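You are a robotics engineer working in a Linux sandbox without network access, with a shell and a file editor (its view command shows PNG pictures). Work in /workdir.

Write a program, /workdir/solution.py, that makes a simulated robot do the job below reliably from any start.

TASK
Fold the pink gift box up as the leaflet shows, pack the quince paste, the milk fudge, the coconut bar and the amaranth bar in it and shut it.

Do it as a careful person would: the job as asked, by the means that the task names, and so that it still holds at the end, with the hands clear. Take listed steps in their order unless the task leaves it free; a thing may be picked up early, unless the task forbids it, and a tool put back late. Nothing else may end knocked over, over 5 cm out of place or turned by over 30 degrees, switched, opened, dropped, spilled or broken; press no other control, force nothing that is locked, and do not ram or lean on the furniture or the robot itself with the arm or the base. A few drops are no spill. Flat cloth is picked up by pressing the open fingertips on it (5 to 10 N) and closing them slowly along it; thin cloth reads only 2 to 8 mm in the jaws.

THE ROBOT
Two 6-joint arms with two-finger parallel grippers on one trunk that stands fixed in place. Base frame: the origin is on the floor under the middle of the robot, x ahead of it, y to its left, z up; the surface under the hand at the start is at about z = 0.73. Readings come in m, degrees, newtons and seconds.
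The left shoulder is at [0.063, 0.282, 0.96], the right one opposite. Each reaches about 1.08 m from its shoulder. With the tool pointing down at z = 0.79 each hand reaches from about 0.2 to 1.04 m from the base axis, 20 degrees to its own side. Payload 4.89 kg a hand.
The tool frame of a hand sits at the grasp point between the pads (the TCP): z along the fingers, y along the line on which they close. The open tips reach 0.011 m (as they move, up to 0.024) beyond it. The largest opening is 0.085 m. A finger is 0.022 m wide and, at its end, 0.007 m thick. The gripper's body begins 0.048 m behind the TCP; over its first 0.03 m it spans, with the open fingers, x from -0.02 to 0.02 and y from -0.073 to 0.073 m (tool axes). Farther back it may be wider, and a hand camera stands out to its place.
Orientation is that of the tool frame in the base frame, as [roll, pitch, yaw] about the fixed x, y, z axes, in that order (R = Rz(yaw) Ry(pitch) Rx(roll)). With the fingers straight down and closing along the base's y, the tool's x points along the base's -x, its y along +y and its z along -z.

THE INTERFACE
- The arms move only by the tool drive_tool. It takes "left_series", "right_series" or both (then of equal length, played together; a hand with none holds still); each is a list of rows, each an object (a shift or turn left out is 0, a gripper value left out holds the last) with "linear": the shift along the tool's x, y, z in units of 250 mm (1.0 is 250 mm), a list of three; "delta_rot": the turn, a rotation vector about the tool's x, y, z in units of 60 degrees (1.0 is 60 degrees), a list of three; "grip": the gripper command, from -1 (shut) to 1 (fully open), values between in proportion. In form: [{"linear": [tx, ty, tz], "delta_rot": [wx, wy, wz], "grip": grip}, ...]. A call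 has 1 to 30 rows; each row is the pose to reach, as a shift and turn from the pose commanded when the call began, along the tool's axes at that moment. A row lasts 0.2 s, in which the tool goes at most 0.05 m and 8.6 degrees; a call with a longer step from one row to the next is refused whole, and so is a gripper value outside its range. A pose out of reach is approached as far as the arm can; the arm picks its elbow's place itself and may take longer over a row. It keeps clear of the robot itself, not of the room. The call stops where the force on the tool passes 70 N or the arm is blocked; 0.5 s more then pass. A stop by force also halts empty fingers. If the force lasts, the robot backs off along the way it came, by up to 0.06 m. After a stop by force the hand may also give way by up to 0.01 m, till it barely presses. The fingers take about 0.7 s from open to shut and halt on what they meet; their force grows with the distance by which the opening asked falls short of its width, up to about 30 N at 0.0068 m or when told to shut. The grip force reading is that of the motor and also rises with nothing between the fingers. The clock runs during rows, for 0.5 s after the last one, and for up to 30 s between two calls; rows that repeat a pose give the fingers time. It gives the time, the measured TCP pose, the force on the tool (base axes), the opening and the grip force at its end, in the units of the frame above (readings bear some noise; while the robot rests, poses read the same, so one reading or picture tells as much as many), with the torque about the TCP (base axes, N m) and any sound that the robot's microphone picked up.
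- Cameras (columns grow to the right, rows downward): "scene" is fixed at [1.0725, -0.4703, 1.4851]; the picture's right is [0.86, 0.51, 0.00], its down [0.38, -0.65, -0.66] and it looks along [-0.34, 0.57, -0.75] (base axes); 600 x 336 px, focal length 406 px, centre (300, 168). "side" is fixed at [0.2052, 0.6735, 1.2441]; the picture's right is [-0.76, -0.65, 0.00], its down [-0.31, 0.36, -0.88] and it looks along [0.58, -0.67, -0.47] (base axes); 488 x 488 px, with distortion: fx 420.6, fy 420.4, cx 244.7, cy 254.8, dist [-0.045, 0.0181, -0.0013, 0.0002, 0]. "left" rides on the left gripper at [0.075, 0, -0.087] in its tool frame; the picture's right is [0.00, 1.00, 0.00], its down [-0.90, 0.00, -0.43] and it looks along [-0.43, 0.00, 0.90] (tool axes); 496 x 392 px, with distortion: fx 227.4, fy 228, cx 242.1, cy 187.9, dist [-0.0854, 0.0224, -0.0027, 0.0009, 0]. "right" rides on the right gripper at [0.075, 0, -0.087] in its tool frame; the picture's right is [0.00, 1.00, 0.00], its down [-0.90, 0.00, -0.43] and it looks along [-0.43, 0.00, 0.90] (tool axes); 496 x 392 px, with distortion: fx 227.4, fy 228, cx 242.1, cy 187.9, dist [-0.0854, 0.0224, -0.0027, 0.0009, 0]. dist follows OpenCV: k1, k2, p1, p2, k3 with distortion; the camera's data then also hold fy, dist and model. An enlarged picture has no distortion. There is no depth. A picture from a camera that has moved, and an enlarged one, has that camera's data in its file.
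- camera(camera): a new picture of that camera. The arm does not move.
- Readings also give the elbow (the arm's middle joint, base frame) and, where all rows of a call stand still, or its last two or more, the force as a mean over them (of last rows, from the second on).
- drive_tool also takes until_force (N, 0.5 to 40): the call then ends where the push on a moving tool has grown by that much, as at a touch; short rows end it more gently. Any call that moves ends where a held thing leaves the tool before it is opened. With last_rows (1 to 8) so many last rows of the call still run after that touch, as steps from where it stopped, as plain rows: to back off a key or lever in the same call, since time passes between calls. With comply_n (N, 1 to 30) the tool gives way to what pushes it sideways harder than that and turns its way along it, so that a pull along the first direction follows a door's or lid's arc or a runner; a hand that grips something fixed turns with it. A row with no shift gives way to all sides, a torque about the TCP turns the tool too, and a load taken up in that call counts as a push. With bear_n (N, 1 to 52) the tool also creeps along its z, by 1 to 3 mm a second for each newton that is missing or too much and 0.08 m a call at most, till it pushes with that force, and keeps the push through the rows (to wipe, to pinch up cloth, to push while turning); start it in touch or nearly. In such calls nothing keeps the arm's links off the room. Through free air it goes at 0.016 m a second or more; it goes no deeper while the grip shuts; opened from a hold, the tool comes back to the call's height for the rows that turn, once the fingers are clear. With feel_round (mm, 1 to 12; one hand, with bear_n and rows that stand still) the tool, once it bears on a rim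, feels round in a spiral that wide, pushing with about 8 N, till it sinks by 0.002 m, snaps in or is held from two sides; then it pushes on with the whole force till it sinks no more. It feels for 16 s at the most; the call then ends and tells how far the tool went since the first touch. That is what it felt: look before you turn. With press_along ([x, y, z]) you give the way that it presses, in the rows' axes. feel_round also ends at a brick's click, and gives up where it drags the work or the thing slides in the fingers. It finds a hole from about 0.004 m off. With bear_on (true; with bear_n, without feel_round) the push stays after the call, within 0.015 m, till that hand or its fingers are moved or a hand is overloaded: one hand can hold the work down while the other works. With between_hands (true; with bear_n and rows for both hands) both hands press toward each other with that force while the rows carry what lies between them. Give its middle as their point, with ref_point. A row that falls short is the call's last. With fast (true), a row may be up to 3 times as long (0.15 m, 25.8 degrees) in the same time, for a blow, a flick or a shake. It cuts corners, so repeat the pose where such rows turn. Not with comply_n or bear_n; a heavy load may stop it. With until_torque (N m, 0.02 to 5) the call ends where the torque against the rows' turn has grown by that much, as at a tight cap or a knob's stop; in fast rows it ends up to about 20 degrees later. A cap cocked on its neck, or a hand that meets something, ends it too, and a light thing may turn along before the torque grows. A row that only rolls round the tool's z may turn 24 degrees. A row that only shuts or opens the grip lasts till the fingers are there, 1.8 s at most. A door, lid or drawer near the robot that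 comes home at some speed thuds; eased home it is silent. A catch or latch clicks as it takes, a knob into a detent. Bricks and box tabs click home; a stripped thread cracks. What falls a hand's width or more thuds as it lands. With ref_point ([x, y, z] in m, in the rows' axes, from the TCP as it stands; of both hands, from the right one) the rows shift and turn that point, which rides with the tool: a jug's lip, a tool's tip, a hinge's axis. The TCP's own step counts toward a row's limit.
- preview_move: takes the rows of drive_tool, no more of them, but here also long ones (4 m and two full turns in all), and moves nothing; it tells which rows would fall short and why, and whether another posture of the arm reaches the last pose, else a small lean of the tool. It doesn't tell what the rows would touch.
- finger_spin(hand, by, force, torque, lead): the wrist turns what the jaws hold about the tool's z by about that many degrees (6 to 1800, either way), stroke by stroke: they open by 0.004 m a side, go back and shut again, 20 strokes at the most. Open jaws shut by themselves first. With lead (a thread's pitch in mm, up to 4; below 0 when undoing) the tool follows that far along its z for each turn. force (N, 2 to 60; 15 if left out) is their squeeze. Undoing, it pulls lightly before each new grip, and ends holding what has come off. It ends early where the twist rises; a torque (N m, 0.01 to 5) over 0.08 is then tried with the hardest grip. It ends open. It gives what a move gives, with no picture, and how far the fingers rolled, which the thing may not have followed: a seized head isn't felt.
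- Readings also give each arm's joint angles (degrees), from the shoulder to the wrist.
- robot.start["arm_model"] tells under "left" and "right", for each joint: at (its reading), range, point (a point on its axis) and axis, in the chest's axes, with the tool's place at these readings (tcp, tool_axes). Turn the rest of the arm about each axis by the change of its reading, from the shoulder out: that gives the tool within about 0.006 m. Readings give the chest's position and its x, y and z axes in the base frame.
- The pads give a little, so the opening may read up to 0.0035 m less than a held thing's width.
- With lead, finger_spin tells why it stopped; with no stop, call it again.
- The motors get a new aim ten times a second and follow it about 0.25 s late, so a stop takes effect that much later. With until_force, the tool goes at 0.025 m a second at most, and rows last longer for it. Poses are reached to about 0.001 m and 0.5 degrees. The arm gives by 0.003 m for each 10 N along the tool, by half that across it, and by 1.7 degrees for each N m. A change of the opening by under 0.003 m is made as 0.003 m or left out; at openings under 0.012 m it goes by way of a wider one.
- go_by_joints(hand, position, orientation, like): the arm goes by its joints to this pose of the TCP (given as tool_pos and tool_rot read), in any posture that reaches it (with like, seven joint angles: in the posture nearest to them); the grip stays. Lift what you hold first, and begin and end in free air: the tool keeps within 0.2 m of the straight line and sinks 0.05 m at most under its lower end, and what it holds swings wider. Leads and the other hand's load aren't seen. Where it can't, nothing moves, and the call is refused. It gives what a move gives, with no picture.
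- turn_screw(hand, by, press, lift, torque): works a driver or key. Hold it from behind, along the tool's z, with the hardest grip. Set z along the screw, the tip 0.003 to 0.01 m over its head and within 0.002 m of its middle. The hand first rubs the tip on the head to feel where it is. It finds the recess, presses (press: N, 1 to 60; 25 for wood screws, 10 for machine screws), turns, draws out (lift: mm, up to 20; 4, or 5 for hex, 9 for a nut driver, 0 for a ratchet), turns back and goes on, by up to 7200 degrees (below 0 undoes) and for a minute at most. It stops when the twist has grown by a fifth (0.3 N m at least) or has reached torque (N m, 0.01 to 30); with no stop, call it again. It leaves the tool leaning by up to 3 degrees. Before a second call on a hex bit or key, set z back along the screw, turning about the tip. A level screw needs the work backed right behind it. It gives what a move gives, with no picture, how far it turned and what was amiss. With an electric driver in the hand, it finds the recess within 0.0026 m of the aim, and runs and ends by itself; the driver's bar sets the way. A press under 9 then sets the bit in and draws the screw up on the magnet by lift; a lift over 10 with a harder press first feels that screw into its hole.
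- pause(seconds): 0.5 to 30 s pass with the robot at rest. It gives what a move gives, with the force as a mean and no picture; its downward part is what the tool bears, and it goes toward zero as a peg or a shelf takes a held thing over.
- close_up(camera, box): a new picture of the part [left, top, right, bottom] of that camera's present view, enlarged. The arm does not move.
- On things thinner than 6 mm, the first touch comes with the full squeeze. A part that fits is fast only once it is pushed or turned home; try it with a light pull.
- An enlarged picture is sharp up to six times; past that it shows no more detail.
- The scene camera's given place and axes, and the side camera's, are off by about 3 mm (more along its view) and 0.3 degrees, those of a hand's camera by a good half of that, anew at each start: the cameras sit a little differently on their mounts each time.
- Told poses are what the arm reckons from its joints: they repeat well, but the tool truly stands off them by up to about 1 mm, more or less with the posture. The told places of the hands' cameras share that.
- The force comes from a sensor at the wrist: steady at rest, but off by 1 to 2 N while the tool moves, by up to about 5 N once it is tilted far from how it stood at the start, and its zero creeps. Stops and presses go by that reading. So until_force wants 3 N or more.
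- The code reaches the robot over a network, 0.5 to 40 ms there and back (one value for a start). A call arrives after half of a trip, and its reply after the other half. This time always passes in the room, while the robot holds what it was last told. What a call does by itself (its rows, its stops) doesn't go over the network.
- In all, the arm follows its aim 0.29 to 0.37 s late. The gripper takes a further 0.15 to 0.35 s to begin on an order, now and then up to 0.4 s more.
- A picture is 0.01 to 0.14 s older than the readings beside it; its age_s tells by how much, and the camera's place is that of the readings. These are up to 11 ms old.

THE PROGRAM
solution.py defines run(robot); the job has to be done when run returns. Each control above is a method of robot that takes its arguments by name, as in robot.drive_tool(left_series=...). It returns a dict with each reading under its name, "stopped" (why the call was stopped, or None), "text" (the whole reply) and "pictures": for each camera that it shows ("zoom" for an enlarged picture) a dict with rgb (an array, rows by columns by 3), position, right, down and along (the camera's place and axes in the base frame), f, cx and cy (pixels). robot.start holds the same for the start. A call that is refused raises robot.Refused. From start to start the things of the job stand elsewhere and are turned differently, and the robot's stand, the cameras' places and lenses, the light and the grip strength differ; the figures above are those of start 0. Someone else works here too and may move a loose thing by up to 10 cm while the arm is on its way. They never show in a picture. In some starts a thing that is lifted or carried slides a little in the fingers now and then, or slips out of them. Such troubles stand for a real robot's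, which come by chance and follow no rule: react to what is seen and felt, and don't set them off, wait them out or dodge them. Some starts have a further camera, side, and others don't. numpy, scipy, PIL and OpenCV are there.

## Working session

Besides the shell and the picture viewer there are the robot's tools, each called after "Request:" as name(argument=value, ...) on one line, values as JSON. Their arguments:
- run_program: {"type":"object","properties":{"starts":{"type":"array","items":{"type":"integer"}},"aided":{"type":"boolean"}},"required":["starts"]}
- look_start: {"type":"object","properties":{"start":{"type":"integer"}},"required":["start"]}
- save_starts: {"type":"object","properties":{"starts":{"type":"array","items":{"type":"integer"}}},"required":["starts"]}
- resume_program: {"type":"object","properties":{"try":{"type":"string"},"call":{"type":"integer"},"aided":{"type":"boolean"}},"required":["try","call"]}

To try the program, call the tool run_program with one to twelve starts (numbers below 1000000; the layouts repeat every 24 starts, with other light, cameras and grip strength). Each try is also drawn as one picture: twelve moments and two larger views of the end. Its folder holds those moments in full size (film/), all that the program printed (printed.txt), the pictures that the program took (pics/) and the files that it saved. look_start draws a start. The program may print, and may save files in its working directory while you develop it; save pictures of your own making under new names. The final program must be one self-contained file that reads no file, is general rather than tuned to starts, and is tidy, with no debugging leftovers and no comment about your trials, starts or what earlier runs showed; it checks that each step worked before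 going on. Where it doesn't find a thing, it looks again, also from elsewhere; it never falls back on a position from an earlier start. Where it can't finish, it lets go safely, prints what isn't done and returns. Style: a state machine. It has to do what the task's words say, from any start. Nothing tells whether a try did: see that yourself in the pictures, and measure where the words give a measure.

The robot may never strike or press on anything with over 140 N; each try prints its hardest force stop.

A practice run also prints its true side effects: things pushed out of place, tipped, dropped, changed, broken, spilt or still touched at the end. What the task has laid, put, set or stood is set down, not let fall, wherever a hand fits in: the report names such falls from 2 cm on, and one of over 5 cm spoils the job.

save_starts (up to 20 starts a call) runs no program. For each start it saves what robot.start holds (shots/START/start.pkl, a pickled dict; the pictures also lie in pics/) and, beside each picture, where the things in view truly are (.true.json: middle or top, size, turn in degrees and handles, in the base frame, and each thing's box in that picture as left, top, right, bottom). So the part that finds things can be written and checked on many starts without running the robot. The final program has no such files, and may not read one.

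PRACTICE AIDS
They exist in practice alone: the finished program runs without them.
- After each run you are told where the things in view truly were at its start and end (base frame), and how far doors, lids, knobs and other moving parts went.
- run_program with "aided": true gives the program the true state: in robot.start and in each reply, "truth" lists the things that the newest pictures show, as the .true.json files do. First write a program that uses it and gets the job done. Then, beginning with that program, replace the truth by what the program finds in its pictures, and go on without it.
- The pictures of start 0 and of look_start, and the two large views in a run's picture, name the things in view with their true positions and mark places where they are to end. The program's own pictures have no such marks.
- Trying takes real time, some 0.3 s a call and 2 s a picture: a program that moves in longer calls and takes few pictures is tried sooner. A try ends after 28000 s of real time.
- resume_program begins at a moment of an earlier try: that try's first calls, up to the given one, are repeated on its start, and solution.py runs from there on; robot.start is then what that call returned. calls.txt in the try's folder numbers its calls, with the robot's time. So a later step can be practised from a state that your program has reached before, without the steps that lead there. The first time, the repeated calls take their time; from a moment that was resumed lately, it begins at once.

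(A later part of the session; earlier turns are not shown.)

Request:
run_program(starts=[200,201,202,203,204,205,206,207,208,209,210,211])

```text
start 200: the program ran to its end; ended at 655 s after 371 calls; force stops 0; side effects: none; picture: runs/100_start200/film.png
truly, at the start (base frame, m): pink gift box middle [0.771, -0.033, 0.731], turned -111.0 degrees; quince paste middle [0.697, 0.208, 0.739], turned 113.0 degrees; pink gift box inside top [0.775, -0.035, 0.732], turned -111.0 degrees; milk fudge middle [0.896, -0.246, 0.739], turned -10.0 degrees; coconut bar middle [0.75, -0.302, 0.739], turned 3.0 degrees; amaranth bar middle [1.004, 0.172, 0.739], turned 73.0 degrees; pink gift box right inner wall middle [0.71, -0.19, 0.731], turned to 0.0 degrees (shut 90.0, open 0.0); pink gift box right wall top middle [0.72, -0.164, 0.731], turned to 0.0 degrees (shut 90.0, open 0.0); brass wing nut middle [0.84, 0.347, 0.83], turned -90.0 degrees; pink gift box right outer wall middle [0.731, -0.138, 0.731], turned to -0.0 degrees (shut 90.0, open 0.0); pink gift box right front ear middle [0.66, -0.105, 0.731], turned to -0.0 degrees (shut 90.0, open 0.0); pink gift box left front ear middle [0.737, 0.094, 0.731], turned to -0.0 degrees (shut 90.0, open 0.0); pink gift box right back ear middle [0.805, -0.161, 0.731], turned to 0.0 degrees (shut 90.0, open 0.0); mill bridge middle [0.84, 0.411, 0.819], turned -90.0 degrees; pink gift box left inner wall middle [0.832, 0.124, 0.731], turned to 0.0 degrees (shut 90.0, open 0.0); pink gift box left wall top middle [0.821, 0.098, 0.731], turned to 0.0 degrees (shut 90.0, open 0.0)
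truly, at the end (base frame, m): pink gift box middle [0.684, -0.086, 0.731], turned -89.0 degrees; quince paste middle [0.705, -0.044, 0.741], turned 90.0 degrees; pink gift box inside top [0.688, -0.086, 0.732], turned -89.0 degrees; milk fudge middle [0.706, -0.121, 0.741], turned -89.0 degrees; coconut bar middle [0.665, -0.127, 0.741], turned 90.0 degrees; amaranth bar middle [0.665, -0.05, 0.741], turned 90.0 degrees; pink gift box right wall top middle [0.685, -0.17, 0.783], turned to 90.7 degrees (shut 90.0, open 0.0); pink gift box left wall top middle [0.683, -0.002, 0.783], turned to 89.1 degrees (shut 90.0, open 0.0); pink gift box right back ear middle [0.715, -0.169, 0.755], turned to 89.5 degrees (shut 90.0, open 0.0); pink gift box right outer wall middle [0.685, -0.172, 0.757], turned to 89.5 degrees (shut 90.0, open 0.0); pink gift box right lid wing middle [0.683, -0.164, 0.763], turned to 87.9 degrees (shut 90.0, open 0.0); pink gift box right inner wall middle [0.685, -0.167, 0.757], turned to 89.4 degrees (shut 90.0, open 0.0); pink gift box right front ear middle [0.654, -0.17, 0.756], turned to 89.5 degrees (shut 90.0, open 0.0); pink gift box left outer wall middle [0.683, 0.0, 0.757], turned to 89.5 degrees (shut 90.0, open 0.0); pink gift box left lid wing middle [0.682, -0.008, 0.763], turned to 88.8 degrees (shut 90.0, open 0.0); pink gift box left inner wall middle [0.683, -0.005, 0.758], turned to 90.1 degrees (shut 90.0, open 0.0)
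truly, parts that move: pink gift box right inner wall turns from 90 (shut) to 0 (open) degrees: 0 at the start, 0 to 105.8 on the way, 89.4 at the end; pink gift box right wall top turns from 90 (shut) to 0 (open) degrees: 0 at the start, -0.1 to 96.3 on the way, 90.7 at the end; pink gift box right outer wall turns from 90 (shut) to 0 (open) degrees: -0 at the start, -0 to 90.5 on the way, 89.5 at the end; pink gift box right front ear turns from 90 (shut) to 0 (open) degrees: -0 at the start, -25.6 to 159.3 on the way, 89.5 at the end; pink gift box left front ear turns from 90 (shut) to 0 (open) degrees: -0 at the start, -25.6 to 158.4 on the way, 89.5 at the end; pink gift box right back ear turns from 90 (shut) to 0 (open) degrees: 0 at the start, -27.7 to 151.9 on the way, 89.5 at the end; pink gift box left inner wall turns from 90 (shut) to 0 (open) degrees: 0 at the start, 0 to 107.5 on the way, 90.1 at the end; pink gift box left wall top turns from 90 (shut) to 0 (open) degrees: 0 at the start, 0 to 102.9 on the way, 89.1 at the end

start 201: the program ran to its end; ended at 720 s after 412 calls; force stops 1, the hardest at 70 N; side effects: none; picture: runs/100_start201/film.png
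truly, at the start (base frame, m): pink gift box middle [0.826, -0.011, 0.731], turned 96.0 degrees; quince paste middle [0.624, 0.314, 0.739], turned 10.0 degrees; pink gift box inside top [0.822, -0.012, 0.732], turned 96.0 degrees; milk fudge middle [0.802, -0.267, 0.739], turned 130.0 degrees; coconut bar middle [0.626, -0.275, 0.739], turned -68.0 degrees; amaranth bar middle [0.679, 0.181, 0.739], turned -30.0 degrees; brass wing nut middle [0.74, 0.397, 0.83], turned -90.0 degrees; pink gift box right lid wing middle [0.657, 0.067, 0.731], turned to 0.0 degrees (shut 90.0, open 0.0); pink gift box right back ear middle [0.737, 0.086, 0.731], turned to 0.0 degrees (shut 90.0, open 0.0); pink gift box right inner wall middle [0.808, 0.156, 0.731], turned to 0.0 degrees (shut 90.0, open 0.0); pink gift box right wall top middle [0.811, 0.128, 0.731], turned to 0.0 degrees (shut 90.0, open 0.0); pink gift box right outer wall middle [0.814, 0.1, 0.731], turned to -0.0 degrees (shut 90.0, open 0.0); mill bridge middle [0.74, 0.461, 0.819], turned -90.0 degrees; pink gift box left lid wing middle [0.678, -0.125, 0.731], turned to 0.0 degrees (shut 90.0, open 0.0); new grinding disc middle [0.82, 0.321, 0.742], turned -90.0 degrees; pink gift box lid middle [0.669, -0.029, 0.731], turned to -0.0 degrees (shut 90.0, open 0.0)
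truly, at the end (base frame, m): pink gift box middle [0.584, -0.001, 0.731], turned -90.0 degrees; quince paste middle [0.605, 0.038, 0.741], turned 90.0 degrees; pink gift box inside top [0.588, -0.001, 0.732], turned -90.0 degrees; milk fudge middle [0.604, -0.038, 0.741], turned 90.0 degrees; coconut bar middle [0.562, -0.042, 0.741], turned -91.0 degrees; amaranth bar middle [0.564, 0.035, 0.741], turned -90.0 degrees; pink gift box right wall top middle [0.584, -0.085, 0.783], turned to 89.9 degrees (shut 90.0, open 0.0); pink gift box left wall top middle [0.584, 0.082, 0.783], turned to 90.1 degrees (shut 90.0, open 0.0); pink gift box right back ear middle [0.614, -0.085, 0.755], turned to 89.5 degrees (shut 90.0, open 0.0); pink gift box right outer wall middle [0.585, -0.087, 0.757], turned to 89.5 degrees (shut 90.0, open 0.0); pink gift box right lid wing middle [0.583, -0.079, 0.763], turned to 88.3 degrees (shut 90.0, open 0.0); pink gift box right inner wall middle [0.584, -0.082, 0.758], turned to 89.7 degrees (shut 90.0, open 0.0); pink gift box left outer wall middle [0.584, 0.085, 0.757], turned to 89.5 degrees (shut 90.0, open 0.0); pink gift box left lid wing middle [0.582, 0.076, 0.763], turned to 88.7 degrees (shut 90.0, open 0.0); pink gift box right front ear middle [0.554, -0.085, 0.756], turned to 89.5 degrees (shut 90.0, open 0.0); pink gift box left inner wall middle [0.584, 0.079, 0.757], turned to 89.2 degrees (shut 90.0, open 0.0)
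truly, parts that move: pink gift box right lid wing turns from 90 (shut) to 0 (open) degrees: 0 at the start, 0 to 143.6 on the way, 88.3 at the end; pink gift box right back ear turns from 90 (shut) to 0 (open) degrees: 0 at the start, -27.7 to 149.5 on the way, 89.5 at the end; pink gift box right inner wall turns from 90 (shut) to 0 (open) degrees: 0 at the start, 0 to 108 on the way, 89.7 at the end; pink gift box right wall top turns from 90 (shut) to 0 (open) degrees: 0 at the start, -0.1 to 97.4 on the way, 89.9 at the end; pink gift box right outer wall turns from 90 (shut) to 0 (open) degrees: -0 at the start, -0 to 90.5 on the way, 89.5 at the end; pink gift box left lid wing turns from 90 (shut) to 0 (open) degrees: 0 at the start, 0 to 141.2 on the way, 88.7 at the end; pink gift box lid turns from 90 (shut) to 0 (open) degrees: -0 at the start, -36.5 to 89.5 on the way, 89.5 at the end; pink gift box left back ear turns from 90 (shut) to 0 (open) degrees: 0 at the start, -27.7 to 151.5 on the way, 89.5 at the end

start 202: the program ran to its end; ended at 695 s after 397 calls; force stops 0; side effects: none; picture: runs/100_start202/film.png
truly, at the start (base frame, m): pink gift box middle [0.688, -0.105, 0.731], turned -84.0 degrees; quince paste middle [0.919, 0.088, 0.739], turned 30.0 degrees; pink gift box inside top [0.692, -0.105, 0.732], turned -84.0 degrees; milk fudge middle [0.74, -0.383, 0.739], turned 2.0 degrees; coconut bar middle [0.881, -0.323, 0.739], turned 100.0 degrees; amaranth bar middle [0.748, 0.147, 0.739], turned -9.0 degrees; brass wing nut middle [0.79, 0.297, 0.83], turned -90.0 degrees; mill bridge middle [0.79, 0.361, 0.819], turned -90.0 degrees; pink gift box right front ear middle [0.622, -0.219, 0.731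], turned to -0.0 degrees (shut 90.0, open 0.0); pink gift box left inner wall middle [0.671, 0.062, 0.731], turned to 0.0 degrees (shut 90.0, open 0.0); brass wing nut middle [0.79, 0.425, 0.83], turned -90.0 degrees; pink gift box right inner wall middle [0.706, -0.273, 0.731], turned to 0.0 degrees (shut 90.0, open 0.0); pink gift box left wall top middle [0.674, 0.034, 0.731], turned to 0.0 degrees (shut 90.0, open 0.0); pink gift box right wall top middle [0.703, -0.245, 0.731], turned to 0.0 degrees (shut 90.0, open 0.0); pink gift box right outer wall middle [0.7, -0.217, 0.731], turned to -0.0 degrees (shut 90.0, open 0.0); pink gift box left outer wall middle [0.677, 0.006, 0.731], turned to -0.0 degrees (shut 90.0, open 0.0)
truly, at the end (base frame, m): pink gift box middle [0.635, -0.103, 0.731], turned -90.0 degrees; quince paste middle [0.656, -0.061, 0.741], turned 91.0 degrees; pink gift box inside top [0.639, -0.103, 0.732], turned -90.0 degrees; milk fudge middle [0.657, -0.137, 0.741], turned -88.0 degrees; coconut bar middle [0.617, -0.142, 0.741], turned 90.0 degrees; amaranth bar middle [0.618, -0.065, 0.741], turned -90.0 degrees; pink gift box right wall top middle [0.636, -0.187, 0.783], turned to 93.6 degrees (shut 90.0, open 0.0); pink gift box left wall top middle [0.635, -0.019, 0.783], turned to 90.4 degrees (shut 90.0, open 0.0); pink gift box right back ear middle [0.666, -0.187, 0.755], turned to 89.5 degrees (shut 90.0, open 0.0); pink gift box right outer wall middle [0.636, -0.189, 0.757], turned to 89.5 degrees (shut 90.0, open 0.0); pink gift box right lid wing middle [0.634, -0.181, 0.763], turned to 87.9 degrees (shut 90.0, open 0.0); pink gift box right inner wall middle [0.636, -0.184, 0.757], turned to 86.5 degrees (shut 90.0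, open 0.0); pink gift box right front ear middle [0.605, -0.187, 0.756], turned to 89.5 degrees (shut 90.0, open 0.0); pink gift box left lid wing middle [0.633, -0.025, 0.763], turned to 88.1 degrees (shut 90.0, open 0.0); pink gift box left outer wall middle [0.635, -0.017, 0.757], turned to 89.5 degrees (shut 90.0, open 0.0); pink gift box left inner wall middle [0.635, -0.022, 0.757], turned to 89.5 degrees (shut 90.0, open 0.0)
truly, parts that move: pink gift box right front ear turns from 90 (shut) to 0 (open) degrees: -0 at the start, -27.9 to 160.7 on the way, 89.5 at the end; pink gift box left inner wall turns from 90 (shut) to 0 (open) degrees: 0 at the start, 0 to 106.6 on the way, 89.5 at the end; pink gift box right inner wall turns from 90 (shut) to 0 (open) degrees: 0 at the start, 0 to 105.3 on the way, 86.5 at the end; pink gift box left wall top turns from 90 (shut) to 0 (open) degrees: 0 at the start, -0.1 to 102.5 on the way, 90.4 at the end; pink gift box right wall top turns from 90 (shut) to 0 (open) degrees: 0 at the start, -0.1 to 100.2 on the way, 93.6 at the end; pink gift box right outer wall turns from 90 (shut) to 0 (open) degrees: -0 at the start, -0 to 90.5 on the way, 89.5 at the end; pink gift box left outer wall turns from 90 (shut) to 0 (open) degrees: -0 at the start, -0 to 90.4 on the way, 89.5 at the end; pink gift box left back ear turns from 90 (shut) to 0 (open) degrees: 0 at the start, -27.7 to 150.6 on the way, 89.5 at the end
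PACK: the coconut bar is not where it was

start 203: the program ran to its end; ended at 591 s after 326 calls; force stops 0; side effects: none; picture: runs/100_start203/film.png
truly, at the start (base frame, m): pink gift box middle [0.686, 0.089, 0.731], turned -93.0 degrees; quince paste middle [0.704, 0.414, 0.739], turned 1.0 degrees; pink gift box inside top [0.69, 0.089, 0.732], turned -93.0 degrees; milk fudge middle [0.861, -0.141, 0.739], turned 87.0 degrees; coconut bar middle [0.67, -0.191, 0.739], turned 150.0 degrees; amaranth bar middle [0.921, 0.273, 0.739], turned 64.0 degrees; pink gift box right front ear middle [0.602, -0.013, 0.731], turned to -0.0 degrees (shut 90.0, open 0.0); pink gift box right inner wall middle [0.677, -0.079, 0.731], turned to 0.0 degrees (shut 90.0, open 0.0); brass wing nut middle [0.79, 0.497, 0.83], turned -90.0 degrees; pink gift box right wall top middle [0.678, -0.051, 0.731], turned to 0.0 degrees (shut 90.0, open 0.0); pink gift box left inner wall middle [0.696, 0.257, 0.731], turned to 0.0 degrees (shut 90.0, open 0.0); pink gift box right outer wall middle [0.68, -0.023, 0.731], turned to -0.0 degrees (shut 90.0, open 0.0); pink gift box left wall top middle [0.694, 0.229, 0.731], turned to 0.0 degrees (shut 90.0, open 0.0); pink gift box left front ear middle [0.614, 0.2, 0.731], turned to -0.0 degrees (shut 90.0, open 0.0); pink gift box left outer wall middle [0.692, 0.201, 0.731], turned to -0.0 degrees (shut 90.0, open 0.0); mill bridge middle [0.79, 0.561, 0.819], turned -90.0 degrees
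truly, at the end (base frame, m): pink gift box middle [0.634, 0.081, 0.731], turned -90.0 degrees; quince paste middle [0.656, 0.122, 0.741], turned -90.0 degrees; pink gift box inside top [0.638, 0.081, 0.732], turned -90.0 degrees; milk fudge middle [0.654, 0.045, 0.741], turned 90.0 degrees; coconut bar middle [0.615, 0.04, 0.741], turned 89.0 degrees; amaranth bar middle [0.614, 0.118, 0.741], turned 90.0 degrees; pink gift box left wall top middle [0.634, 0.165, 0.783], turned to 88.6 degrees (shut 90.0, open 0.0); pink gift box right wall top middle [0.634, -0.003, 0.783], turned to 91.3 degrees (shut 90.0, open 0.0); pink gift box left back ear middle [0.664, 0.165, 0.755], turned to 89.5 degrees (shut 90.0, open 0.0); pink gift box left outer wall middle [0.634, 0.167, 0.757], turned to 89.5 degrees (shut 90.0, open 0.0); pink gift box left lid wing middle [0.633, 0.159, 0.763], turned to 88.8 degrees (shut 90.0, open 0.0); pink gift box left inner wall middle [0.634, 0.162, 0.758], turned to 90.6 degrees (shut 90.0, open 0.0); pink gift box right outer wall middle [0.634, -0.005, 0.757], turned to 89.5 degrees (shut 90.0, open 0.0); pink gift box right lid wing middle [0.632, 0.003, 0.763], turned to 87.8 degrees (shut 90.0, open 0.0); pink gift box left front ear middle [0.604, 0.165, 0.756], turned to 89.5 degrees (shut 90.0, open 0.0); pink gift box right inner wall middle [0.634, 0.0, 0.757], turned to 88.9 degrees (shut 90.0, open 0.0)
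truly, parts that move: pink gift box right front ear turns from 90 (shut) to 0 (open) degrees: -0 at the start, -27.7 to 157.8 on the way, 89.5 at the end; pink gift box right inner wall turns from 90 (shut) to 0 (open) degrees: 0 at the start, 0 to 107.9 on the way, 88.9 at the end; pink gift box right wall top turns from 90 (shut) to 0 (open) degrees: 0 at the start, -0.1 to 101.5 on the way, 91.3 at the end; pink gift box left inner wall turns from 90 (shut) to 0 (open) degrees: 0 at the start, 0 to 105.1 on the way, 90.6 at the end; pink gift box right outer wall turns from 90 (shut) to 0 (open) degrees: -0 at the start, -0 to 90.5 on the way, 89.5 at the end; pink gift box left wall top turns from 90 (shut) to 0 (open) degrees: 0 at the start, -0.1 to 101.6 on the way, 88.6 at the end; pink gift box left front ear turns from 90 (shut) to 0 (open) degrees: -0 at the start, -27.7 to 159.1 on the way, 89.5 at the end; pink gift box left outer wall turns from 90 (shut) to 0 (open) degrees: -0 at the start, -0 to 90.5 on the way, 89.5 at the end

start 204: the program ran to its end; ended at 644 s after 370 calls; force stops 0; side effects: none; picture: runs/100_start204/film.png
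truly, at the start (base frame, m): pink gift box middle [0.721, 0.05, 0.731], turned -53.0 degrees; quince paste middle [0.822, 0.201, 0.741], turned 76.0 degrees; pink gift box inside top [0.724, 0.053, 0.732], turned -53.0 degrees; milk fudge middle [0.802, -0.273, 0.739], turned -148.0 degrees; coconut bar middle [0.641, -0.238, 0.739], turned -169.0 degrees; amaranth bar middle [0.659, 0.338, 0.739], turned -87.0 degrees; pink gift box left inner wall middle [0.62, 0.185, 0.731], turned to -0.0 degrees (shut 90.0, open 0.0); pink gift box left wall top middle [0.637, 0.163, 0.731], turned to -0.0 degrees (shut 90.0, open 0.0); pink gift box left outer wall middle [0.654, 0.14, 0.731], turned to 0.0 degrees (shut 90.0, open 0.0); pink gift box left front ear middle [0.594, 0.089, 0.731], turned to -0.0 degrees (shut 90.0, open 0.0); pink gift box left back ear middle [0.719, 0.182, 0.731], turned to 0.0 degrees (shut 90.0, open 0.0); pink gift box right front ear middle [0.722, -0.082, 0.731], turned to -0.0 degrees (shut 90.0, open 0.0); brass wing nut middle [0.79, 0.397, 0.83], turned -90.0 degrees; pink gift box left lid wing middle [0.791, 0.223, 0.731], turned to 0.0 degrees (shut 90.0, open 0.0); pink gift box front wall middle [0.657, 0.003, 0.731], turned to -0.0 degrees (shut 90.0, open 0.0); pink gift box right inner wall middle [0.821, -0.084, 0.731], turned to -0.0 degrees (shut 90.0, open 0.0)
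truly, at the end (base frame, m): pink gift box middle [0.637, -0.002, 0.731], turned -90.0 degrees; quince paste middle [0.659, 0.038, 0.741], turned 90.0 degrees; pink gift box inside top [0.641, -0.002, 0.732], turned -90.0 degrees; milk fudge middle [0.66, -0.039, 0.741], turned -91.0 degrees; coconut bar middle [0.621, -0.043, 0.741], turned 89.0 degrees; amaranth bar middle [0.619, 0.034, 0.741], turned -90.0 degrees; pink gift box right wall top middle [0.636, -0.086, 0.783], turned to 90.7 degrees (shut 90.0, open 0.0); pink gift box left wall top middle [0.637, 0.082, 0.783], turned to 90.5 degrees (shut 90.0, open 0.0); pink gift box right back ear middle [0.666, -0.086, 0.755], turned to 89.5 degrees (shut 90.0, open 0.0); pink gift box right outer wall middle [0.636, -0.088, 0.757], turned to 89.5 degrees (shut 90.0, open 0.0); pink gift box right lid wing middle [0.635, -0.08, 0.763], turned to 88.1 degrees (shut 90.0, open 0.0); pink gift box right inner wall middle [0.636, -0.083, 0.757], turned to 89.1 degrees (shut 90.0, open 0.0); pink gift box left outer wall middle [0.637, 0.084, 0.757], turned to 89.5 degrees (shut 90.0, open 0.0); pink gift box left lid wing middle [0.636, 0.076, 0.763], turned to 88.5 degrees (shut 90.0, open 0.0); pink gift box right front ear middle [0.606, -0.086, 0.756], turned to 89.5 degrees (shut 90.0, open 0.0); pink gift box left inner wall middle [0.637, 0.079, 0.757], turned to 88.9 degrees (shut 90.0, open 0.0)
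truly, parts that move: pink gift box left inner wall turns from 90 (shut) to 0 (open) degrees: -0 at the start, -0 to 103.1 on the way, 88.9 at the end; pink gift box left wall top turns from 90 (shut) to 0 (open) degrees: -0 at the start, -0.1 to 102.8 on the way, 90.5 at the end; pink gift box left outer wall turns from 90 (shut) to 0 (open) degrees: 0 at the start, 0 to 90.5 on the way, 89.5 at the end; pink gift box left front ear turns from 90 (shut) to 0 (open) degrees: -0 at the start, -27.7 to 160.1 on the way, 89.5 at the end; pink gift box left back ear turns from 90 (shut) to 0 (open) degrees: 0 at the start, -26 to 149.6 on the way, 89.5 at the end; pink gift box right front ear turns from 90 (shut) to 0 (open) degrees: -0 at the start, -27.7 to 160.5 on the way, 89.5 at the end; pink gift box left lid wing turns from 90 (shut) to 0 (open) degrees: 0 at the start, 0 to 143.3 on the way, 88.5 at the end; pink gift box front wall turns from 90 (shut) to 0 (open) degrees: -0 at the start, -0 to 149.9 on the way, 89.2 at the end

start 205: the program ran to its end; ended at 625 s after 348 calls; force stops 0; side effects: none; picture: runs/100_start205/film.png
truly, at the start (base frame, m): pink gift box middle [0.726, -0.032, 0.731], turned -68.0 degrees; quince paste middle [0.704, 0.214, 0.739], turned 148.0 degrees; pink gift box inside top [0.73, -0.03, 0.732], turned -68.0 degrees; milk fudge middle [0.743, -0.29, 0.739], turned 158.0 degrees; coconut bar middle [0.645, -0.258, 0.739], turned 111.0 degrees; amaranth bar middle [0.705, 0.318, 0.739], turned 65.0 degrees; pink gift box right front ear middle [0.694, -0.16, 0.731], turned to -0.0 degrees (shut 90.0, open 0.0); pink gift box right inner wall middle [0.79, -0.187, 0.731], turned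 to 0.0 degrees (shut 90.0, open 0.0); pink gift box right wall top middle [0.779, -0.162, 0.731], turned to 0.0 degrees (shut 90.0, open 0.0); pink gift box right outer wall middle [0.769, -0.135, 0.731], turned to -0.0 degrees (shut 90.0, open 0.0); brass wing nut middle [0.79, 0.397, 0.83], turned -90.0 degrees; pink gift box left inner wall middle [0.663, 0.124, 0.731], turned to 0.0 degrees (shut 90.0, open 0.0); pink gift box left wall top middle [0.673, 0.098, 0.731], turned to 0.0 degrees (shut 90.0, open 0.0); pink gift box front wall middle [0.653, -0.062, 0.731], turned to 0.0 degrees (shut 90.0, open 0.0); pink gift box right back ear middle [0.839, -0.101, 0.731], turned to 0.0 degrees (shut 90.0, open 0.0); pink gift box left outer wall middle [0.684, 0.072, 0.731], turned to -0.0 degrees (shut 90.0, open 0.0)
truly, at the end (base frame, m): pink gift box middle [0.635, -0.02, 0.731], turned -90.0 degrees; quince paste middle [0.656, 0.021, 0.741], turned 90.0 degrees; pink gift box inside top [0.639, -0.02, 0.732], turned -90.0 degrees; milk fudge middle [0.656, -0.056, 0.741], turned 91.0 degrees; coconut bar middle [0.616, -0.061, 0.741], turned 90.0 degrees; amaranth bar middle [0.615, 0.016, 0.741], turned 90.0 degrees; pink gift box right wall top middle [0.635, -0.104, 0.783], turned to 91.9 degrees (shut 90.0, open 0.0); pink gift box left wall top middle [0.634, 0.064, 0.783], turned to 90.2 degrees (shut 90.0, open 0.0); pink gift box right back ear middle [0.665, -0.104, 0.755], turned to 89.5 degrees (shut 90.0, open 0.0); pink gift box right outer wall middle [0.635, -0.106, 0.757], turned to 89.5 degrees (shut 90.0, open 0.0); pink gift box right lid wing middle [0.634, -0.098, 0.763], turned to 87.9 degrees (shut 90.0, open 0.0); pink gift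 box right inner wall middle [0.635, -0.101, 0.757], turned to 88.2 degrees (shut 90.0, open 0.0); pink gift box left outer wall middle [0.634, 0.066, 0.757], turned to 89.5 degrees (shut 90.0, open 0.0); pink gift box left lid wing middle [0.633, 0.058, 0.763], turned to 88.3 degrees (shut 90.0, open 0.0); pink gift box left inner wall middle [0.634, 0.061, 0.757], turned to 89.6 degrees (shut 90.0, open 0.0); pink gift box right front ear middle [0.605, -0.104, 0.756], turned to 89.5 degrees (shut 90.0, open 0.0)
truly, parts that move: pink gift box right front ear turns from 90 (shut) to 0 (open) degrees: -0 at the start, -27.7 to 159.6 on the way, 89.5 at the end; pink gift box right inner wall turns from 90 (shut) to 0 (open) degrees: 0 at the start, 0 to 108.2 on the way, 88.2 at the end; pink gift box right wall top turns from 90 (shut) to 0 (open) degrees: 0 at the start, -0.1 to 102.3 on the way, 91.9 at the end; pink gift box right outer wall turns from 90 (shut) to 0 (open) degrees: -0 at the start, -0 to 90.5 on the way, 89.5 at the end; pink gift box left inner wall turns from 90 (shut) to 0 (open) degrees: 0 at the start, 0 to 107.7 on the way, 89.6 at the end; pink gift box left wall top turns from 90 (shut) to 0 (open) degrees: 0 at the start, -0.1 to 103 on the way, 90.2 at the end; pink gift box front wall turns from 90 (shut) to 0 (open) degrees: 0 at the start, 0 to 150 on the way, 89.2 at the end; pink gift box right back ear turns from 90 (shut) to 0 (open) degrees: 0 at the start, -27.7 to 150.7 on the way, 89.5 at the end

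start 206: the program ran to its end; ended at 645 s after 369 calls; force stops 0; side effects: none; picture: runs/100_start206/film.png
truly, at the start (base frame, m): pink gift box middle [0.73, 0.071, 0.731], turned -81.0 degrees; quince paste middle [0.712, 0.352, 0.739], turned -28.0 degrees; pink gift box inside top [0.734, 0.072, 0.732], turned -81.0 degrees; milk fudge middle [0.935, -0.087, 0.739], turned 82.0 degrees; coconut bar middle [0.841, -0.162, 0.739], turned -117.0 degrees; amaranth bar middle [0.936, 0.256, 0.739], turned -25.0 degrees; brass wing nut middle [0.84, 0.497, 0.83], turned -90.0 degrees; mill bridge middle [0.84, 0.561, 0.819], turned -90.0 degrees; pink gift box left inner wall middle [0.705, 0.237, 0.731], turned to 0.0 degrees (shut 90.0, open 0.0); pink gift box left wall top middle [0.709, 0.21, 0.731], turned to 0.0 degrees (shut 90.0, open 0.0); brass wing nut middle [0.84, 0.625, 0.83], turned -90.0 degrees; pink gift box left outer wall middle [0.713, 0.182, 0.731], turned to -0.0 degrees (shut 90.0, open 0.0); pink gift box left front ear middle [0.637, 0.165, 0.731], turned to -0.0 degrees (shut 90.0, open 0.0); pink gift box left back ear middle [0.791, 0.188, 0.731], turned to 0.0 degrees (shut 90.0, open 0.0); new grinding disc middle [0.92, 0.421, 0.742], turned -90.0 degrees; pink gift box right front ear middle [0.669, -0.046, 0.731], turned to -0.0 degrees (shut 90.0, open 0.0)
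truly, at the end (base frame, m): pink gift box middle [0.681, 0.082, 0.731], turned -90.0 degrees; quince paste middle [0.701, 0.122, 0.741], turned -91.0 degrees; pink gift box inside top [0.685, 0.082, 0.732], turned -90.0 degrees; milk fudge middle [0.701, 0.046, 0.741], turned -90.0 degrees; coconut bar middle [0.661, 0.042, 0.741], turned -90.0 degrees; amaranth bar middle [0.662, 0.119, 0.741], turned 89.0 degrees; pink gift box left wall top middle [0.682, 0.166, 0.783], turned to 89.9 degrees (shut 90.0, open 0.0); pink gift box right wall top middle [0.681, -0.002, 0.783], turned to 90.4 degrees (shut 90.0, open 0.0); pink gift box left back ear middle [0.712, 0.165, 0.755], turned to 89.5 degrees (shut 90.0, open 0.0); pink gift box left outer wall middle [0.682, 0.168, 0.757], turned to 89.5 degrees (shut 90.0, open 0.0); pink gift box left lid wing middle [0.68, 0.16, 0.764], turned to 88.1 degrees (shut 90.0, open 0.0); pink gift box left inner wall middle [0.682, 0.163, 0.758], turned to 89.9 degrees (shut 90.0, open 0.0); pink gift box left front ear middle [0.651, 0.166, 0.756], turned to 89.5 degrees (shut 90.0, open 0.0); pink gift box right lid wing middle [0.679, 0.004, 0.764], turned to 87.9 degrees (shut 90.0, open 0.0); pink gift box right outer wall middle [0.681, -0.004, 0.757], turned to 89.5 degrees (shut 90.0, open 0.0); pink gift box right inner wall middle [0.681, 0.001, 0.757], turned to 89.7 degrees (shut 90.0, open 0.0)
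truly, parts that move: pink gift box left inner wall turns from 90 (shut) to 0 (open) degrees: 0 at the start, 0 to 107.8 on the way, 89.9 at the end; pink gift box left wall top turns from 90 (shut) to 0 (open) degrees: 0 at the start, -0.1 to 95.1 on the way, 89.9 at the end; pink gift box left outer wall turns from 90 (shut) to 0 (open) degrees: -0 at the start, -0 to 90.5 on the way, 89.5 at the end; pink gift box left front ear turns from 90 (shut) to 0 (open) degrees: -0 at the start, -27.6 to 159.3 on the way, 89.5 at the end; pink gift box left back ear turns from 90 (shut) to 0 (open) degrees: 0 at the start, -27.7 to 152.4 on the way, 89.5 at the end; pink gift box right front ear turns from 90 (shut) to 0 (open) degrees: -0 at the start, -27.6 to 160.1 on the way, 89.5 at the end; pink gift box right outer wall turns from 90 (shut) to 0 (open) degrees: -0 at the start, -0 to 90.5 on the way, 89.5 at the end; pink gift box right wall top turns from 90 (shut) to 0 (open) degrees: 0 at the start, -0.1 to 102.8 on the way, 90.4 at the end
PARK: the amaranth bar is not where it was

start 207: the program ran to its end; ended at 700 s after 396 calls; force stops 1, the hardest at 70 N; side effects: none; picture: runs/100_start207/film.png
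truly, at the start (base frame, m): pink gift box middle [0.798, -0.119, 0.731], turned -105.0 degrees; quince paste middle [0.783, 0.16, 0.739], turned 129.0 degrees; pink gift box inside top [0.802, -0.121, 0.732], turned -105.0 degrees; milk fudge middle [0.823, -0.366, 0.739], turned 136.0 degrees; coconut bar middle [0.961, -0.307, 0.74], turned -51.0 degrees; amaranth bar middle [0.955, 0.03, 0.739], turned 84.0 degrees; brass wing nut middle [0.84, 0.297, 0.83], turned -90.0 degrees; mill bridge middle [0.84, 0.361, 0.819], turned -90.0 degrees; pink gift box right front ear middle [0.695, -0.202, 0.731], turned to -0.0 degrees (shut 90.0, open 0.0); pink gift box right inner wall middle [0.753, -0.282, 0.731], turned to 0.0 degrees (shut 90.0, open 0.0); brass wing nut middle [0.84, 0.425, 0.83], turned -90.0 degrees; pink gift box right wall top middle [0.761, -0.255, 0.731], turned to 0.0 degrees (shut 90.0, open 0.0); pink gift box right outer wall middle [0.768, -0.227, 0.731], turned to 0.0 degrees (shut 90.0, open 0.0); pink gift box left front ear middle [0.751, 0.004, 0.731], turned to -0.0 degrees (shut 90.0, open 0.0); pink gift box front wall middle [0.722, -0.099, 0.731], turned to -0.0 degrees (shut 90.0, open 0.0); pink gift box right back ear middle [0.845, -0.243, 0.731], turned to 0.0 degrees (shut 90.0, open 0.0)
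truly, at the end (base frame, m): pink gift box middle [0.683, -0.046, 0.731], turned -90.0 degrees; quince paste middle [0.703, -0.007, 0.741], turned 89.0 degrees; pink gift box inside top [0.687, -0.046, 0.732], turned -90.0 degrees; milk fudge middle [0.703, -0.083, 0.741], turned 90.0 degrees; coconut bar middle [0.665, -0.088, 0.741], turned 91.0 degrees; amaranth bar middle [0.662, -0.011, 0.741], turned 90.0 degrees; pink gift box right wall top middle [0.683, -0.13, 0.783], turned to 89.3 degrees (shut 90.0, open 0.0); pink gift box left wall top middle [0.683, 0.037, 0.783], turned to 91.0 degrees (shut 90.0, open 0.0); pink gift box right back ear middle [0.712, -0.13, 0.755], turned to 89.5 degrees (shut 90.0, open 0.0); pink gift box right outer wall middle [0.683, -0.132, 0.757], turned to 89.5 degrees (shut 90.0, open 0.0); pink gift box right lid wing middle [0.681, -0.124, 0.763], turned to 88.8 degrees (shut 90.0, open 0.0); pink gift box right inner wall middle [0.683, -0.127, 0.758], turned to 89.9 degrees (shut 90.0, open 0.0); pink gift box left lid wing middle [0.681, 0.032, 0.763], turned to 87.8 degrees (shut 90.0, open 0.0); pink gift box left outer wall middle [0.683, 0.04, 0.757], turned to 89.5 degrees (shut 90.0, open 0.0); pink gift box right front ear middle [0.652, -0.13, 0.756], turned to 89.5 degrees (shut 90.0, open 0.0); pink gift box left inner wall middle [0.683, 0.035, 0.757], turned to 89.2 degrees (shut 90.0, open 0.0)
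truly, parts that move: pink gift box right front ear turns from 90 (shut) to 0 (open) degrees: -0 at the start, -27.7 to 157.7 on the way, 89.5 at the end; pink gift box right inner wall turns from 90 (shut) to 0 (open) degrees: 0 at the start, 0 to 104.6 on the way, 89.9 at the end; pink gift box right wall top turns from 90 (shut) to 0 (open) degrees: 0 at the start, -0.1 to 97.8 on the way, 89.3 at the end; pink gift box right outer wall turns from 90 (shut) to 0 (open) degrees: 0 at the start, 0 to 90.4 on the way, 89.5 at the end; pink gift box left front ear turns from 90 (shut) to 0 (open) degrees: -0 at the start, -27.7 to 160.8 on the way, 89.5 at the end; pink gift box front wall turns from 90 (shut) to 0 (open) degrees: -0 at the start, -0 to 149.5 on the way, 89.2 at the end; pink gift box right back ear turns from 90 (shut) to 0 (open) degrees: 0 at the start, -25.7 to 150.1 on the way, 89.5 at the end; pink gift box left outer wall turns from 90 (shut) to 0 (open) degrees: -0 at the start, -0 to 90.5 on the way, 89.5 at the end

start 208: the program ran to its end; ended at 648 s after 377 calls; force stops 0; side effects: none; picture: runs/100_start208/film.png
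truly, at the start (base frame, m): pink gift box middle [0.741, 0.153, 0.731], turned -109.0 degrees; quince paste middle [0.693, 0.345, 0.739], turned -51.0 degrees; pink gift box inside top [0.745, 0.152, 0.732], turned -109.0 degrees; milk fudge middle [0.895, -0.101, 0.739], turned -19.0 degrees; coconut bar middle [0.794, -0.161, 0.739], turned -106.0 degrees; amaranth bar middle [0.949, 0.277, 0.739], turned 85.0 degrees; brass wing nut middle [0.84, 0.497, 0.83], turned -90.0 degrees; mill bridge middle [0.84, 0.561, 0.819], turned -90.0 degrees; pink gift box left front ear middle [0.702, 0.28, 0.731], turned to -0.0 degrees (shut 90.0, open 0.0); brass wing nut middle [0.84, 0.625, 0.83], turned -90.0 degrees; pink gift box left inner wall middle [0.796, 0.313, 0.731], turned to 0.0 degrees (shut 90.0, open 0.0); pink gift box left wall top middle [0.787, 0.286, 0.731], turned to 0.0 degrees (shut 90.0, open 0.0); pink gift box left outer wall middle [0.778, 0.259, 0.731], turned to -0.0 degrees (shut 90.0, open 0.0); pink gift box front wall middle [0.667, 0.179, 0.731], turned to 0.0 degrees (shut 90.0, open 0.0); new grinding disc middle [0.92, 0.421, 0.742], turned -90.0 degrees; pink gift box left back ear middle [0.85, 0.229, 0.731], turned to 0.0 degrees (shut 90.0, open 0.0)
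truly, at the end (base frame, m): pink gift box middle [0.681, 0.062, 0.731], turned -90.0 degrees; quince paste middle [0.701, 0.102, 0.741], turned 90.0 degrees; pink gift box inside top [0.685, 0.062, 0.732], turned -90.0 degrees; milk fudge middle [0.701, 0.026, 0.741], turned -89.0 degrees; coconut bar middle [0.661, 0.02, 0.741], turned -90.0 degrees; amaranth bar middle [0.661, 0.097, 0.741], turned 91.0 degrees; pink gift box left wall top middle [0.68, 0.145, 0.783], turned to 90.0 degrees (shut 90.0, open 0.0); pink gift box right wall top middle [0.681, -0.022, 0.783], turned to 88.0 degrees (shut 90.0, open 0.0); pink gift box left back ear middle [0.71, 0.145, 0.755], turned to 89.5 degrees (shut 90.0, open 0.0); pink gift box left outer wall middle [0.68, 0.148, 0.757], turned to 89.5 degrees (shut 90.0, open 0.0); pink gift box left lid wing middle [0.679, 0.14, 0.763], turned to 87.9 degrees (shut 90.0, open 0.0); pink gift box left inner wall middle [0.68, 0.143, 0.757], turned to 90.0 degrees (shut 90.0, open 0.0); pink gift box right lid wing middle [0.68, -0.017, 0.763], turned to 87.7 degrees (shut 90.0, open 0.0); pink gift box right outer wall middle [0.681, -0.024, 0.757], turned to 89.5 degrees (shut 90.0, open 0.0); pink gift box right inner wall middle [0.681, -0.02, 0.758], turned to 92.3 degrees (shut 90.0, open 0.0); pink gift box left front ear middle [0.65, 0.145, 0.756], turned to 89.5 degrees (shut 90.0, open 0.0)
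truly, parts that move: pink gift box left front ear turns from 90 (shut) to 0 (open) degrees: -0 at the start, -27.7 to 156.8 on the way, 89.5 at the end; pink gift box left inner wall turns from 90 (shut) to 0 (open) degrees: 0 at the start, 0 to 108.3 on the way, 90 at the end; pink gift box left wall top turns from 90 (shut) to 0 (open) degrees: 0 at the start, -0.1 to 95.4 on the way, 90 at the end; pink gift box left outer wall turns from 90 (shut) to 0 (open) degrees: -0 at the start, -0 to 90.5 on the way, 89.5 at the end; pink gift box front wall turns from 90 (shut) to 0 (open) degrees: 0 at the start, 0 to 150.1 on the way, 89 at the end; pink gift box left back ear turns from 90 (shut) to 0 (open) degrees: 0 at the start, -27.7 to 151 on the way, 89.5 at the end; pink gift box right back ear turns from 90 (shut) to 0 (open) degrees: 0 at the start, -27.7 to 148.6 on the way, 89.5 at the end; pink gift box right outer wall turns from 90 (shut) to 0 (open) degrees: -0 at the start, -0 to 90.5 on the way, 89.5 at the end
PACK: the sweet has slipped out of the fingers

start 209: the program ran to its end; ended at 659 s after 372 calls; force stops 0; side effects: none; picture: runs/100_start209/film.png
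truly, at the start (base frame, m): pink gift box middle [0.683, 0.07, 0.731], turned -73.0 degrees; quince paste middle [0.619, 0.22, 0.741], turned 143.0 degrees; pink gift box inside top [0.687, 0.071, 0.732], turned -73.0 degrees; milk fudge middle [0.68, -0.213, 0.739], turned 40.0 degrees; coconut bar middle [0.88, -0.169, 0.739], turned 116.0 degrees; amaranth bar middle [0.762, 0.316, 0.739], turned -148.0 degrees; brass wing nut middle [0.79, 0.447, 0.83], turned -90.0 degrees; mill bridge middle [0.79, 0.511, 0.819], turned -90.0 degrees; pink gift box left inner wall middle [0.634, 0.231, 0.731], turned to 0.0 degrees (shut 90.0, open 0.0); pink gift box left wall top middle [0.642, 0.205, 0.731], turned to 0.0 degrees (shut 90.0, open 0.0); pink gift box left back ear middle [0.727, 0.195, 0.731], turned to 0.0 degrees (shut 90.0, open 0.0); pink gift box left outer wall middle [0.65, 0.177, 0.731], turned to -0.0 degrees (shut 90.0, open 0.0); pink gift box left lid wing middle [0.808, 0.209, 0.731], turned to 0.0 degrees (shut 90.0, open 0.0); brass wing nut middle [0.79, 0.575, 0.83], turned -90.0 degrees; new grinding disc middle [0.87, 0.371, 0.742], turned -90.0 degrees; pink gift box left front ear middle [0.577, 0.15, 0.731], turned to -0.0 degrees (shut 90.0, open 0.0)
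truly, at the end (base frame, m): pink gift box middle [0.633, 0.009, 0.731], turned -90.0 degrees; quince paste middle [0.652, 0.05, 0.741], turned 89.0 degrees; pink gift box inside top [0.637, 0.009, 0.732], turned -90.0 degrees; milk fudge middle [0.652, -0.026, 0.741], turned -90.0 degrees; coconut bar middle [0.611, -0.031, 0.741], turned -91.0 degrees; amaranth bar middle [0.613, 0.046, 0.741], turned -90.0 degrees; pink gift box right wall top middle [0.633, -0.075, 0.783], turned to 91.6 degrees (shut 90.0, open 0.0); pink gift box left wall top middle [0.633, 0.093, 0.783], turned to 91.0 degrees (shut 90.0, open 0.0); pink gift box right back ear middle [0.662, -0.075, 0.755], turned to 89.5 degrees (shut 90.0, open 0.0); pink gift box right outer wall middle [0.633, -0.077, 0.757], turned to 89.5 degrees (shut 90.0, open 0.0); pink gift box right lid wing middle [0.631, -0.069, 0.763], turned to 87.9 degrees (shut 90.0, open 0.0); pink gift box right inner wall middle [0.633, -0.072, 0.757], turned to 88.4 degrees (shut 90.0, open 0.0); pink gift box right front ear middle [0.602, -0.075, 0.756], turned to 89.5 degrees (shut 90.0, open 0.0); pink gift box left lid wing middle [0.631, 0.087, 0.763], turned to 87.7 degrees (shut 90.0, open 0.0); pink gift box left outer wall middle [0.633, 0.095, 0.757], turned to 89.5 degrees (shut 90.0, open 0.0); pink gift box left inner wall middle [0.633, 0.09, 0.757], turned to 89.3 degrees (shut 90.0, open 0.0)
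truly, parts that move: pink gift box left inner wall turns from 90 (shut) to 0 (open) degrees: 0 at the start, 0 to 107.3 on the way, 89.3 at the end; pink gift box left wall top turns from 90 (shut) to 0 (open) degrees: 0 at the start, 0 to 102.7 on the way, 91 at the end; pink gift box left back ear turns from 90 (shut) to 0 (open) degrees: 0 at the start, -27.7 to 149.4 on the way, 89.5 at the end; pink gift box left outer wall turns from 90 (shut) to 0 (open) degrees: -0 at the start, -0 to 90.5 on the way, 89.5 at the end; pink gift box left lid wing turns from 90 (shut) to 0 (open) degrees: 0 at the start, 0 to 144.2 on the way, 87.7 at the end; pink gift box left front ear turns from 90 (shut) to 0 (open) degrees: -0 at the start, -27.7 to 158.5 on the way, 89.5 at the end; pink gift box right outer wall turns from 90 (shut) to 0 (open) degrees: -0 at the start, -0 to 90.5 on the way, 89.5 at the end; pink gift box right back ear turns from 90 (shut) to 0 (open) degrees: 0 at the start, -27.7 to 149.5 on the way, 89.5 at the end

start 210: the program ran to its end; ended at 650 s after 374 calls; force stops 0; side effects: none; picture: runs/100_start210/film.png
truly, at the start (base frame, m): pink gift box middle [0.732, -0.067, 0.731], turned -70.0 degrees; quince paste middle [0.734, 0.242, 0.739], turned 145.0 degrees; pink gift box inside top [0.736, -0.066, 0.732], turned -70.0 degrees; milk fudge middle [0.777, -0.282, 0.74], turned -82.0 degrees; coconut bar middle [0.928, -0.289, 0.739], turned 93.0 degrees; amaranth bar middle [0.947, 0.146, 0.739], turned 27.0 degrees; pink gift box right front ear middle [0.696, -0.194, 0.731], turned to -0.0 degrees (shut 90.0, open 0.0); pink gift box front wall middle [0.658, -0.094, 0.731], turned to 0.0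 degrees (shut 90.0, open 0.0); pink gift box right outer wall middle [0.771, -0.172, 0.731], turned to -0.0 degrees (shut 90.0, open 0.0); pink gift box right wall top middle [0.781, -0.199, 0.731], turned to -0.0 degrees (shut 90.0, open 0.0); pink gift box right inner wall middle [0.791, -0.225, 0.731], turned to -0.0 degrees (shut 90.0, open 0.0); pink gift box left inner wall middle [0.674, 0.091, 0.731], turned to 0.0 degrees (shut 90.0, open 0.0); pink gift box left wall top middle [0.684, 0.065, 0.731], turned to 0.0 degrees (shut 90.0, open 0.0); pink gift box left front ear middle [0.622, 0.006, 0.731], turned to -0.0 degrees (shut 90.0, open 0.0); pink gift box left outer wall middle [0.693, 0.038, 0.731], turned to -0.0 degrees (shut 90.0, open 0.0); pink gift box right back ear middle [0.842, -0.14, 0.731], turned to 0.0 degrees (shut 90.0, open 0.0)
truly, at the end (base frame, m): pink gift box middle [0.635, -0.019, 0.731], turned -90.0 degrees; quince paste middle [0.658, 0.02, 0.741], turned 89.0 degrees; pink gift box inside top [0.639, -0.019, 0.732], turned -90.0 degrees; milk fudge middle [0.659, -0.056, 0.741], turned -89.0 degrees; coconut bar middle [0.617, -0.062, 0.741], turned 89.0 degrees; amaranth bar middle [0.617, 0.015, 0.741], turned 90.0 degrees; pink gift box right wall top middle [0.636, -0.103, 0.783], turned to 91.1 degrees (shut 90.0, open 0.0); pink gift box left wall top middle [0.635, 0.065, 0.783], turned to 90.8 degrees (shut 90.0, open 0.0); pink gift box right back ear middle [0.665, -0.103, 0.755], turned to 89.5 degrees (shut 90.0, open 0.0); pink gift box right outer wall middle [0.636, -0.105, 0.757], turned to 89.5 degrees (shut 90.0, open 0.0); pink gift box right lid wing middle [0.634, -0.097, 0.763], turned to 88.6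 degrees (shut 90.0, open 0.0); pink gift box right inner wall middle [0.636, -0.1, 0.757], turned to 88.3 degrees (shut 90.0, open 0.0); pink gift box left lid wing middle [0.633, 0.059, 0.763], turned to 87.7 degrees (shut 90.0, open 0.0); pink gift box left outer wall middle [0.635, 0.067, 0.757], turned to 89.5 degrees (shut 90.0, open 0.0); pink gift box left inner wall middle [0.635, 0.062, 0.757], turned to 89.5 degrees (shut 90.0, open 0.0); pink gift box left back ear middle [0.664, 0.065, 0.755], turned to 89.5 degrees (shut 90.0, open 0.0)
truly, parts that move: pink gift box right front ear turns from 90 (shut) to 0 (open) degrees: -0 at the start, -27.7 to 159.8 on the way, 89.5 at the end; pink gift box front wall turns from 90 (shut) to 0 (open) degrees: 0 at the start, 0 to 149.5 on the way, 89.2 at the end; pink gift box right outer wall turns from 90 (shut) to 0 (open) degrees: -0 at the start, -0 to 90.3 on the way, 89.5 at the end; pink gift box right wall top turns from 90 (shut) to 0 (open) degrees: -0 at the start, -0.1 to 102 on the way, 91.1 at the end; pink gift box right inner wall turns from 90 (shut) to 0 (open) degrees: -0 at the start, -0 to 107.8 on the way, 88.3 at the end; pink gift box left inner wall turns from 90 (shut) to 0 (open) degrees: 0 at the start, 0 to 106.3 on the way, 89.5 at the end; pink gift box left wall top turns from 90 (shut) to 0 (open) degrees: 0 at the start, -0.1 to 102.9 on the way, 90.8 at the end; pink gift box left front ear turns from 90 (shut) to 0 (open) degrees: -0 at the start, -27.7 to 160.5 on the way, 89.5 at the end

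start 211: the program ran to its end; ended at 693 s after 394 calls; force stops 0; side effects: none; picture: runs/100_start211/film.png
truly, at the start (base frame, m): pink gift box middle [0.692, -0.088, 0.731], turned -115.0 degrees; quince paste middle [0.678, 0.199, 0.739], turned -145.0 degrees; pink gift box inside top [0.695, -0.089, 0.732], turned -115.0 degrees; milk fudge middle [0.902, -0.272, 0.74], turned 127.0 degrees; coconut bar middle [0.821, -0.287, 0.74], turned -166.0 degrees; amaranth bar middle [0.818, 0.149, 0.739], turned 157.0 degrees; brass wing nut middle [0.79, 0.347, 0.83], turned -90.0 degrees; pink gift box right inner wall middle [0.62, -0.24, 0.731], turned to -0.0 degrees (shut 90.0, open 0.0); pink gift box right wall top middle [0.632, -0.215, 0.731], turned to -0.0 degrees (shut 90.0, open 0.0); pink gift box right outer wall middle [0.644, -0.189, 0.731], turned to 0.0 degrees (shut 90.0, open 0.0); pink gift box right back ear middle [0.717, -0.217, 0.731], turned to 0.0 degrees (shut 90.0, open 0.0); pink gift box left front ear middle [0.667, 0.042, 0.731], turned to -0.0 degrees (shut 90.0, open 0.0); mill bridge middle [0.79, 0.411, 0.819], turned -90.0 degrees; pink gift box right front ear middle [0.576, -0.151, 0.731], turned to 0.0 degrees (shut 90.0, open 0.0); pink gift box left inner wall middle [0.763, 0.064, 0.731], turned to -0.0 degrees (shut 90.0, open 0.0); pink gift box right lid wing middle [0.795, -0.243, 0.731], turned to -0.0 degrees (shut 90.0, open 0.0)
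truly, at the end (base frame, m): pink gift box middle [0.636, -0.07, 0.731], turned -91.0 degrees; quince paste middle [0.658, -0.031, 0.741], turned -90.0 degrees; pink gift box inside top [0.64, -0.07, 0.732], turned -91.0 degrees; milk fudge middle [0.657, -0.107, 0.741], turned 90.0 degrees; coconut bar middle [0.617, -0.111, 0.741], turned 90.0 degrees; amaranth bar middle [0.617, -0.034, 0.741], turned 89.0 degrees; pink gift box right wall top middle [0.635, -0.154, 0.783], turned to 90.0 degrees (shut 90.0, open 0.0); pink gift box left wall top middle [0.636, 0.014, 0.783], turned to 90.6 degrees (shut 90.0, open 0.0); pink gift box right back ear middle [0.665, -0.154, 0.755], turned to 89.5 degrees (shut 90.0, open 0.0); pink gift box right outer wall middle [0.635, -0.156, 0.757], turned to 89.5 degrees (shut 90.0, open 0.0); pink gift box right lid wing middle [0.633, -0.148, 0.763], turned to 87.9 degrees (shut 90.0, open 0.0); pink gift box right inner wall middle [0.635, -0.151, 0.757], turned to 90.1 degrees (shut 90.0, open 0.0); pink gift box left lid wing middle [0.635, 0.008, 0.763], turned to 87.7 degrees (shut 90.0, open 0.0); pink gift box left outer wall middle [0.636, 0.016, 0.757], turned to 89.5 degrees (shut 90.0, open 0.0); pink gift box right front ear middle [0.604, -0.153, 0.756], turned to 89.5 degrees (shut 90.0, open 0.0); pink gift box left inner wall middle [0.636, 0.011, 0.757], turned to 89.6 degrees (shut 90.0, open 0.0)
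truly, parts that move: pink gift box right inner wall turns from 90 (shut) to 0 (open) degrees: -0 at the start, -0 to 108.2 on the way, 90.1 at the end; pink gift box right wall top turns from 90 (shut) to 0 (open) degrees: -0 at the start, -0.1 to 101.4 on the way, 90 at the end; pink gift box right outer wall turns from 90 (shut) to 0 (open) degrees: 0 at the start, 0 to 90.5 on the way, 89.5 at the end; pink gift box right back ear turns from 90 (shut) to 0 (open) degrees: 0 at the start, -27.7 to 151.2 on the way, 89.5 at the end; pink gift box left front ear turns from 90 (shut) to 0 (open) degrees: -0 at the start, -27.7 to 159.2 on the way, 89.5 at the end; pink gift box right front ear turns from 90 (shut) to 0 (open) degrees: 0 at the start, -27.7 to 159.3 on the way, 89.5 at the end; pink gift box left inner wall turns from 90 (shut) to 0 (open) degrees: -0 at the start, -0 to 107.9 on the way, 89.6 at the end; pink gift box right lid wing turns from 90 (shut) to 0 (open) degrees: -0 at the start, -0 to 138.9 on the way, 87.9 at the end
```

```bash
cd /workdir && for d in runs/100_*; do echo "== $d: $(cat $d/printed.txt | cut -c1-200)"; done
```

```text
== runs/100_start200: 
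== runs/100_start201: 
== runs/100_start202: PACK: the coconut bar is not where it was
== runs/100_start203: 
== runs/100_start204: 
== runs/100_start205: 
== runs/100_start206: PARK: the amaranth bar is not where it was
== runs/100_start207: 
== runs/100_start208: PACK: the sweet has slipped out of the fingers
== runs/100_start209: 
== runs/100_start210: 
== runs/100_start211: 
```

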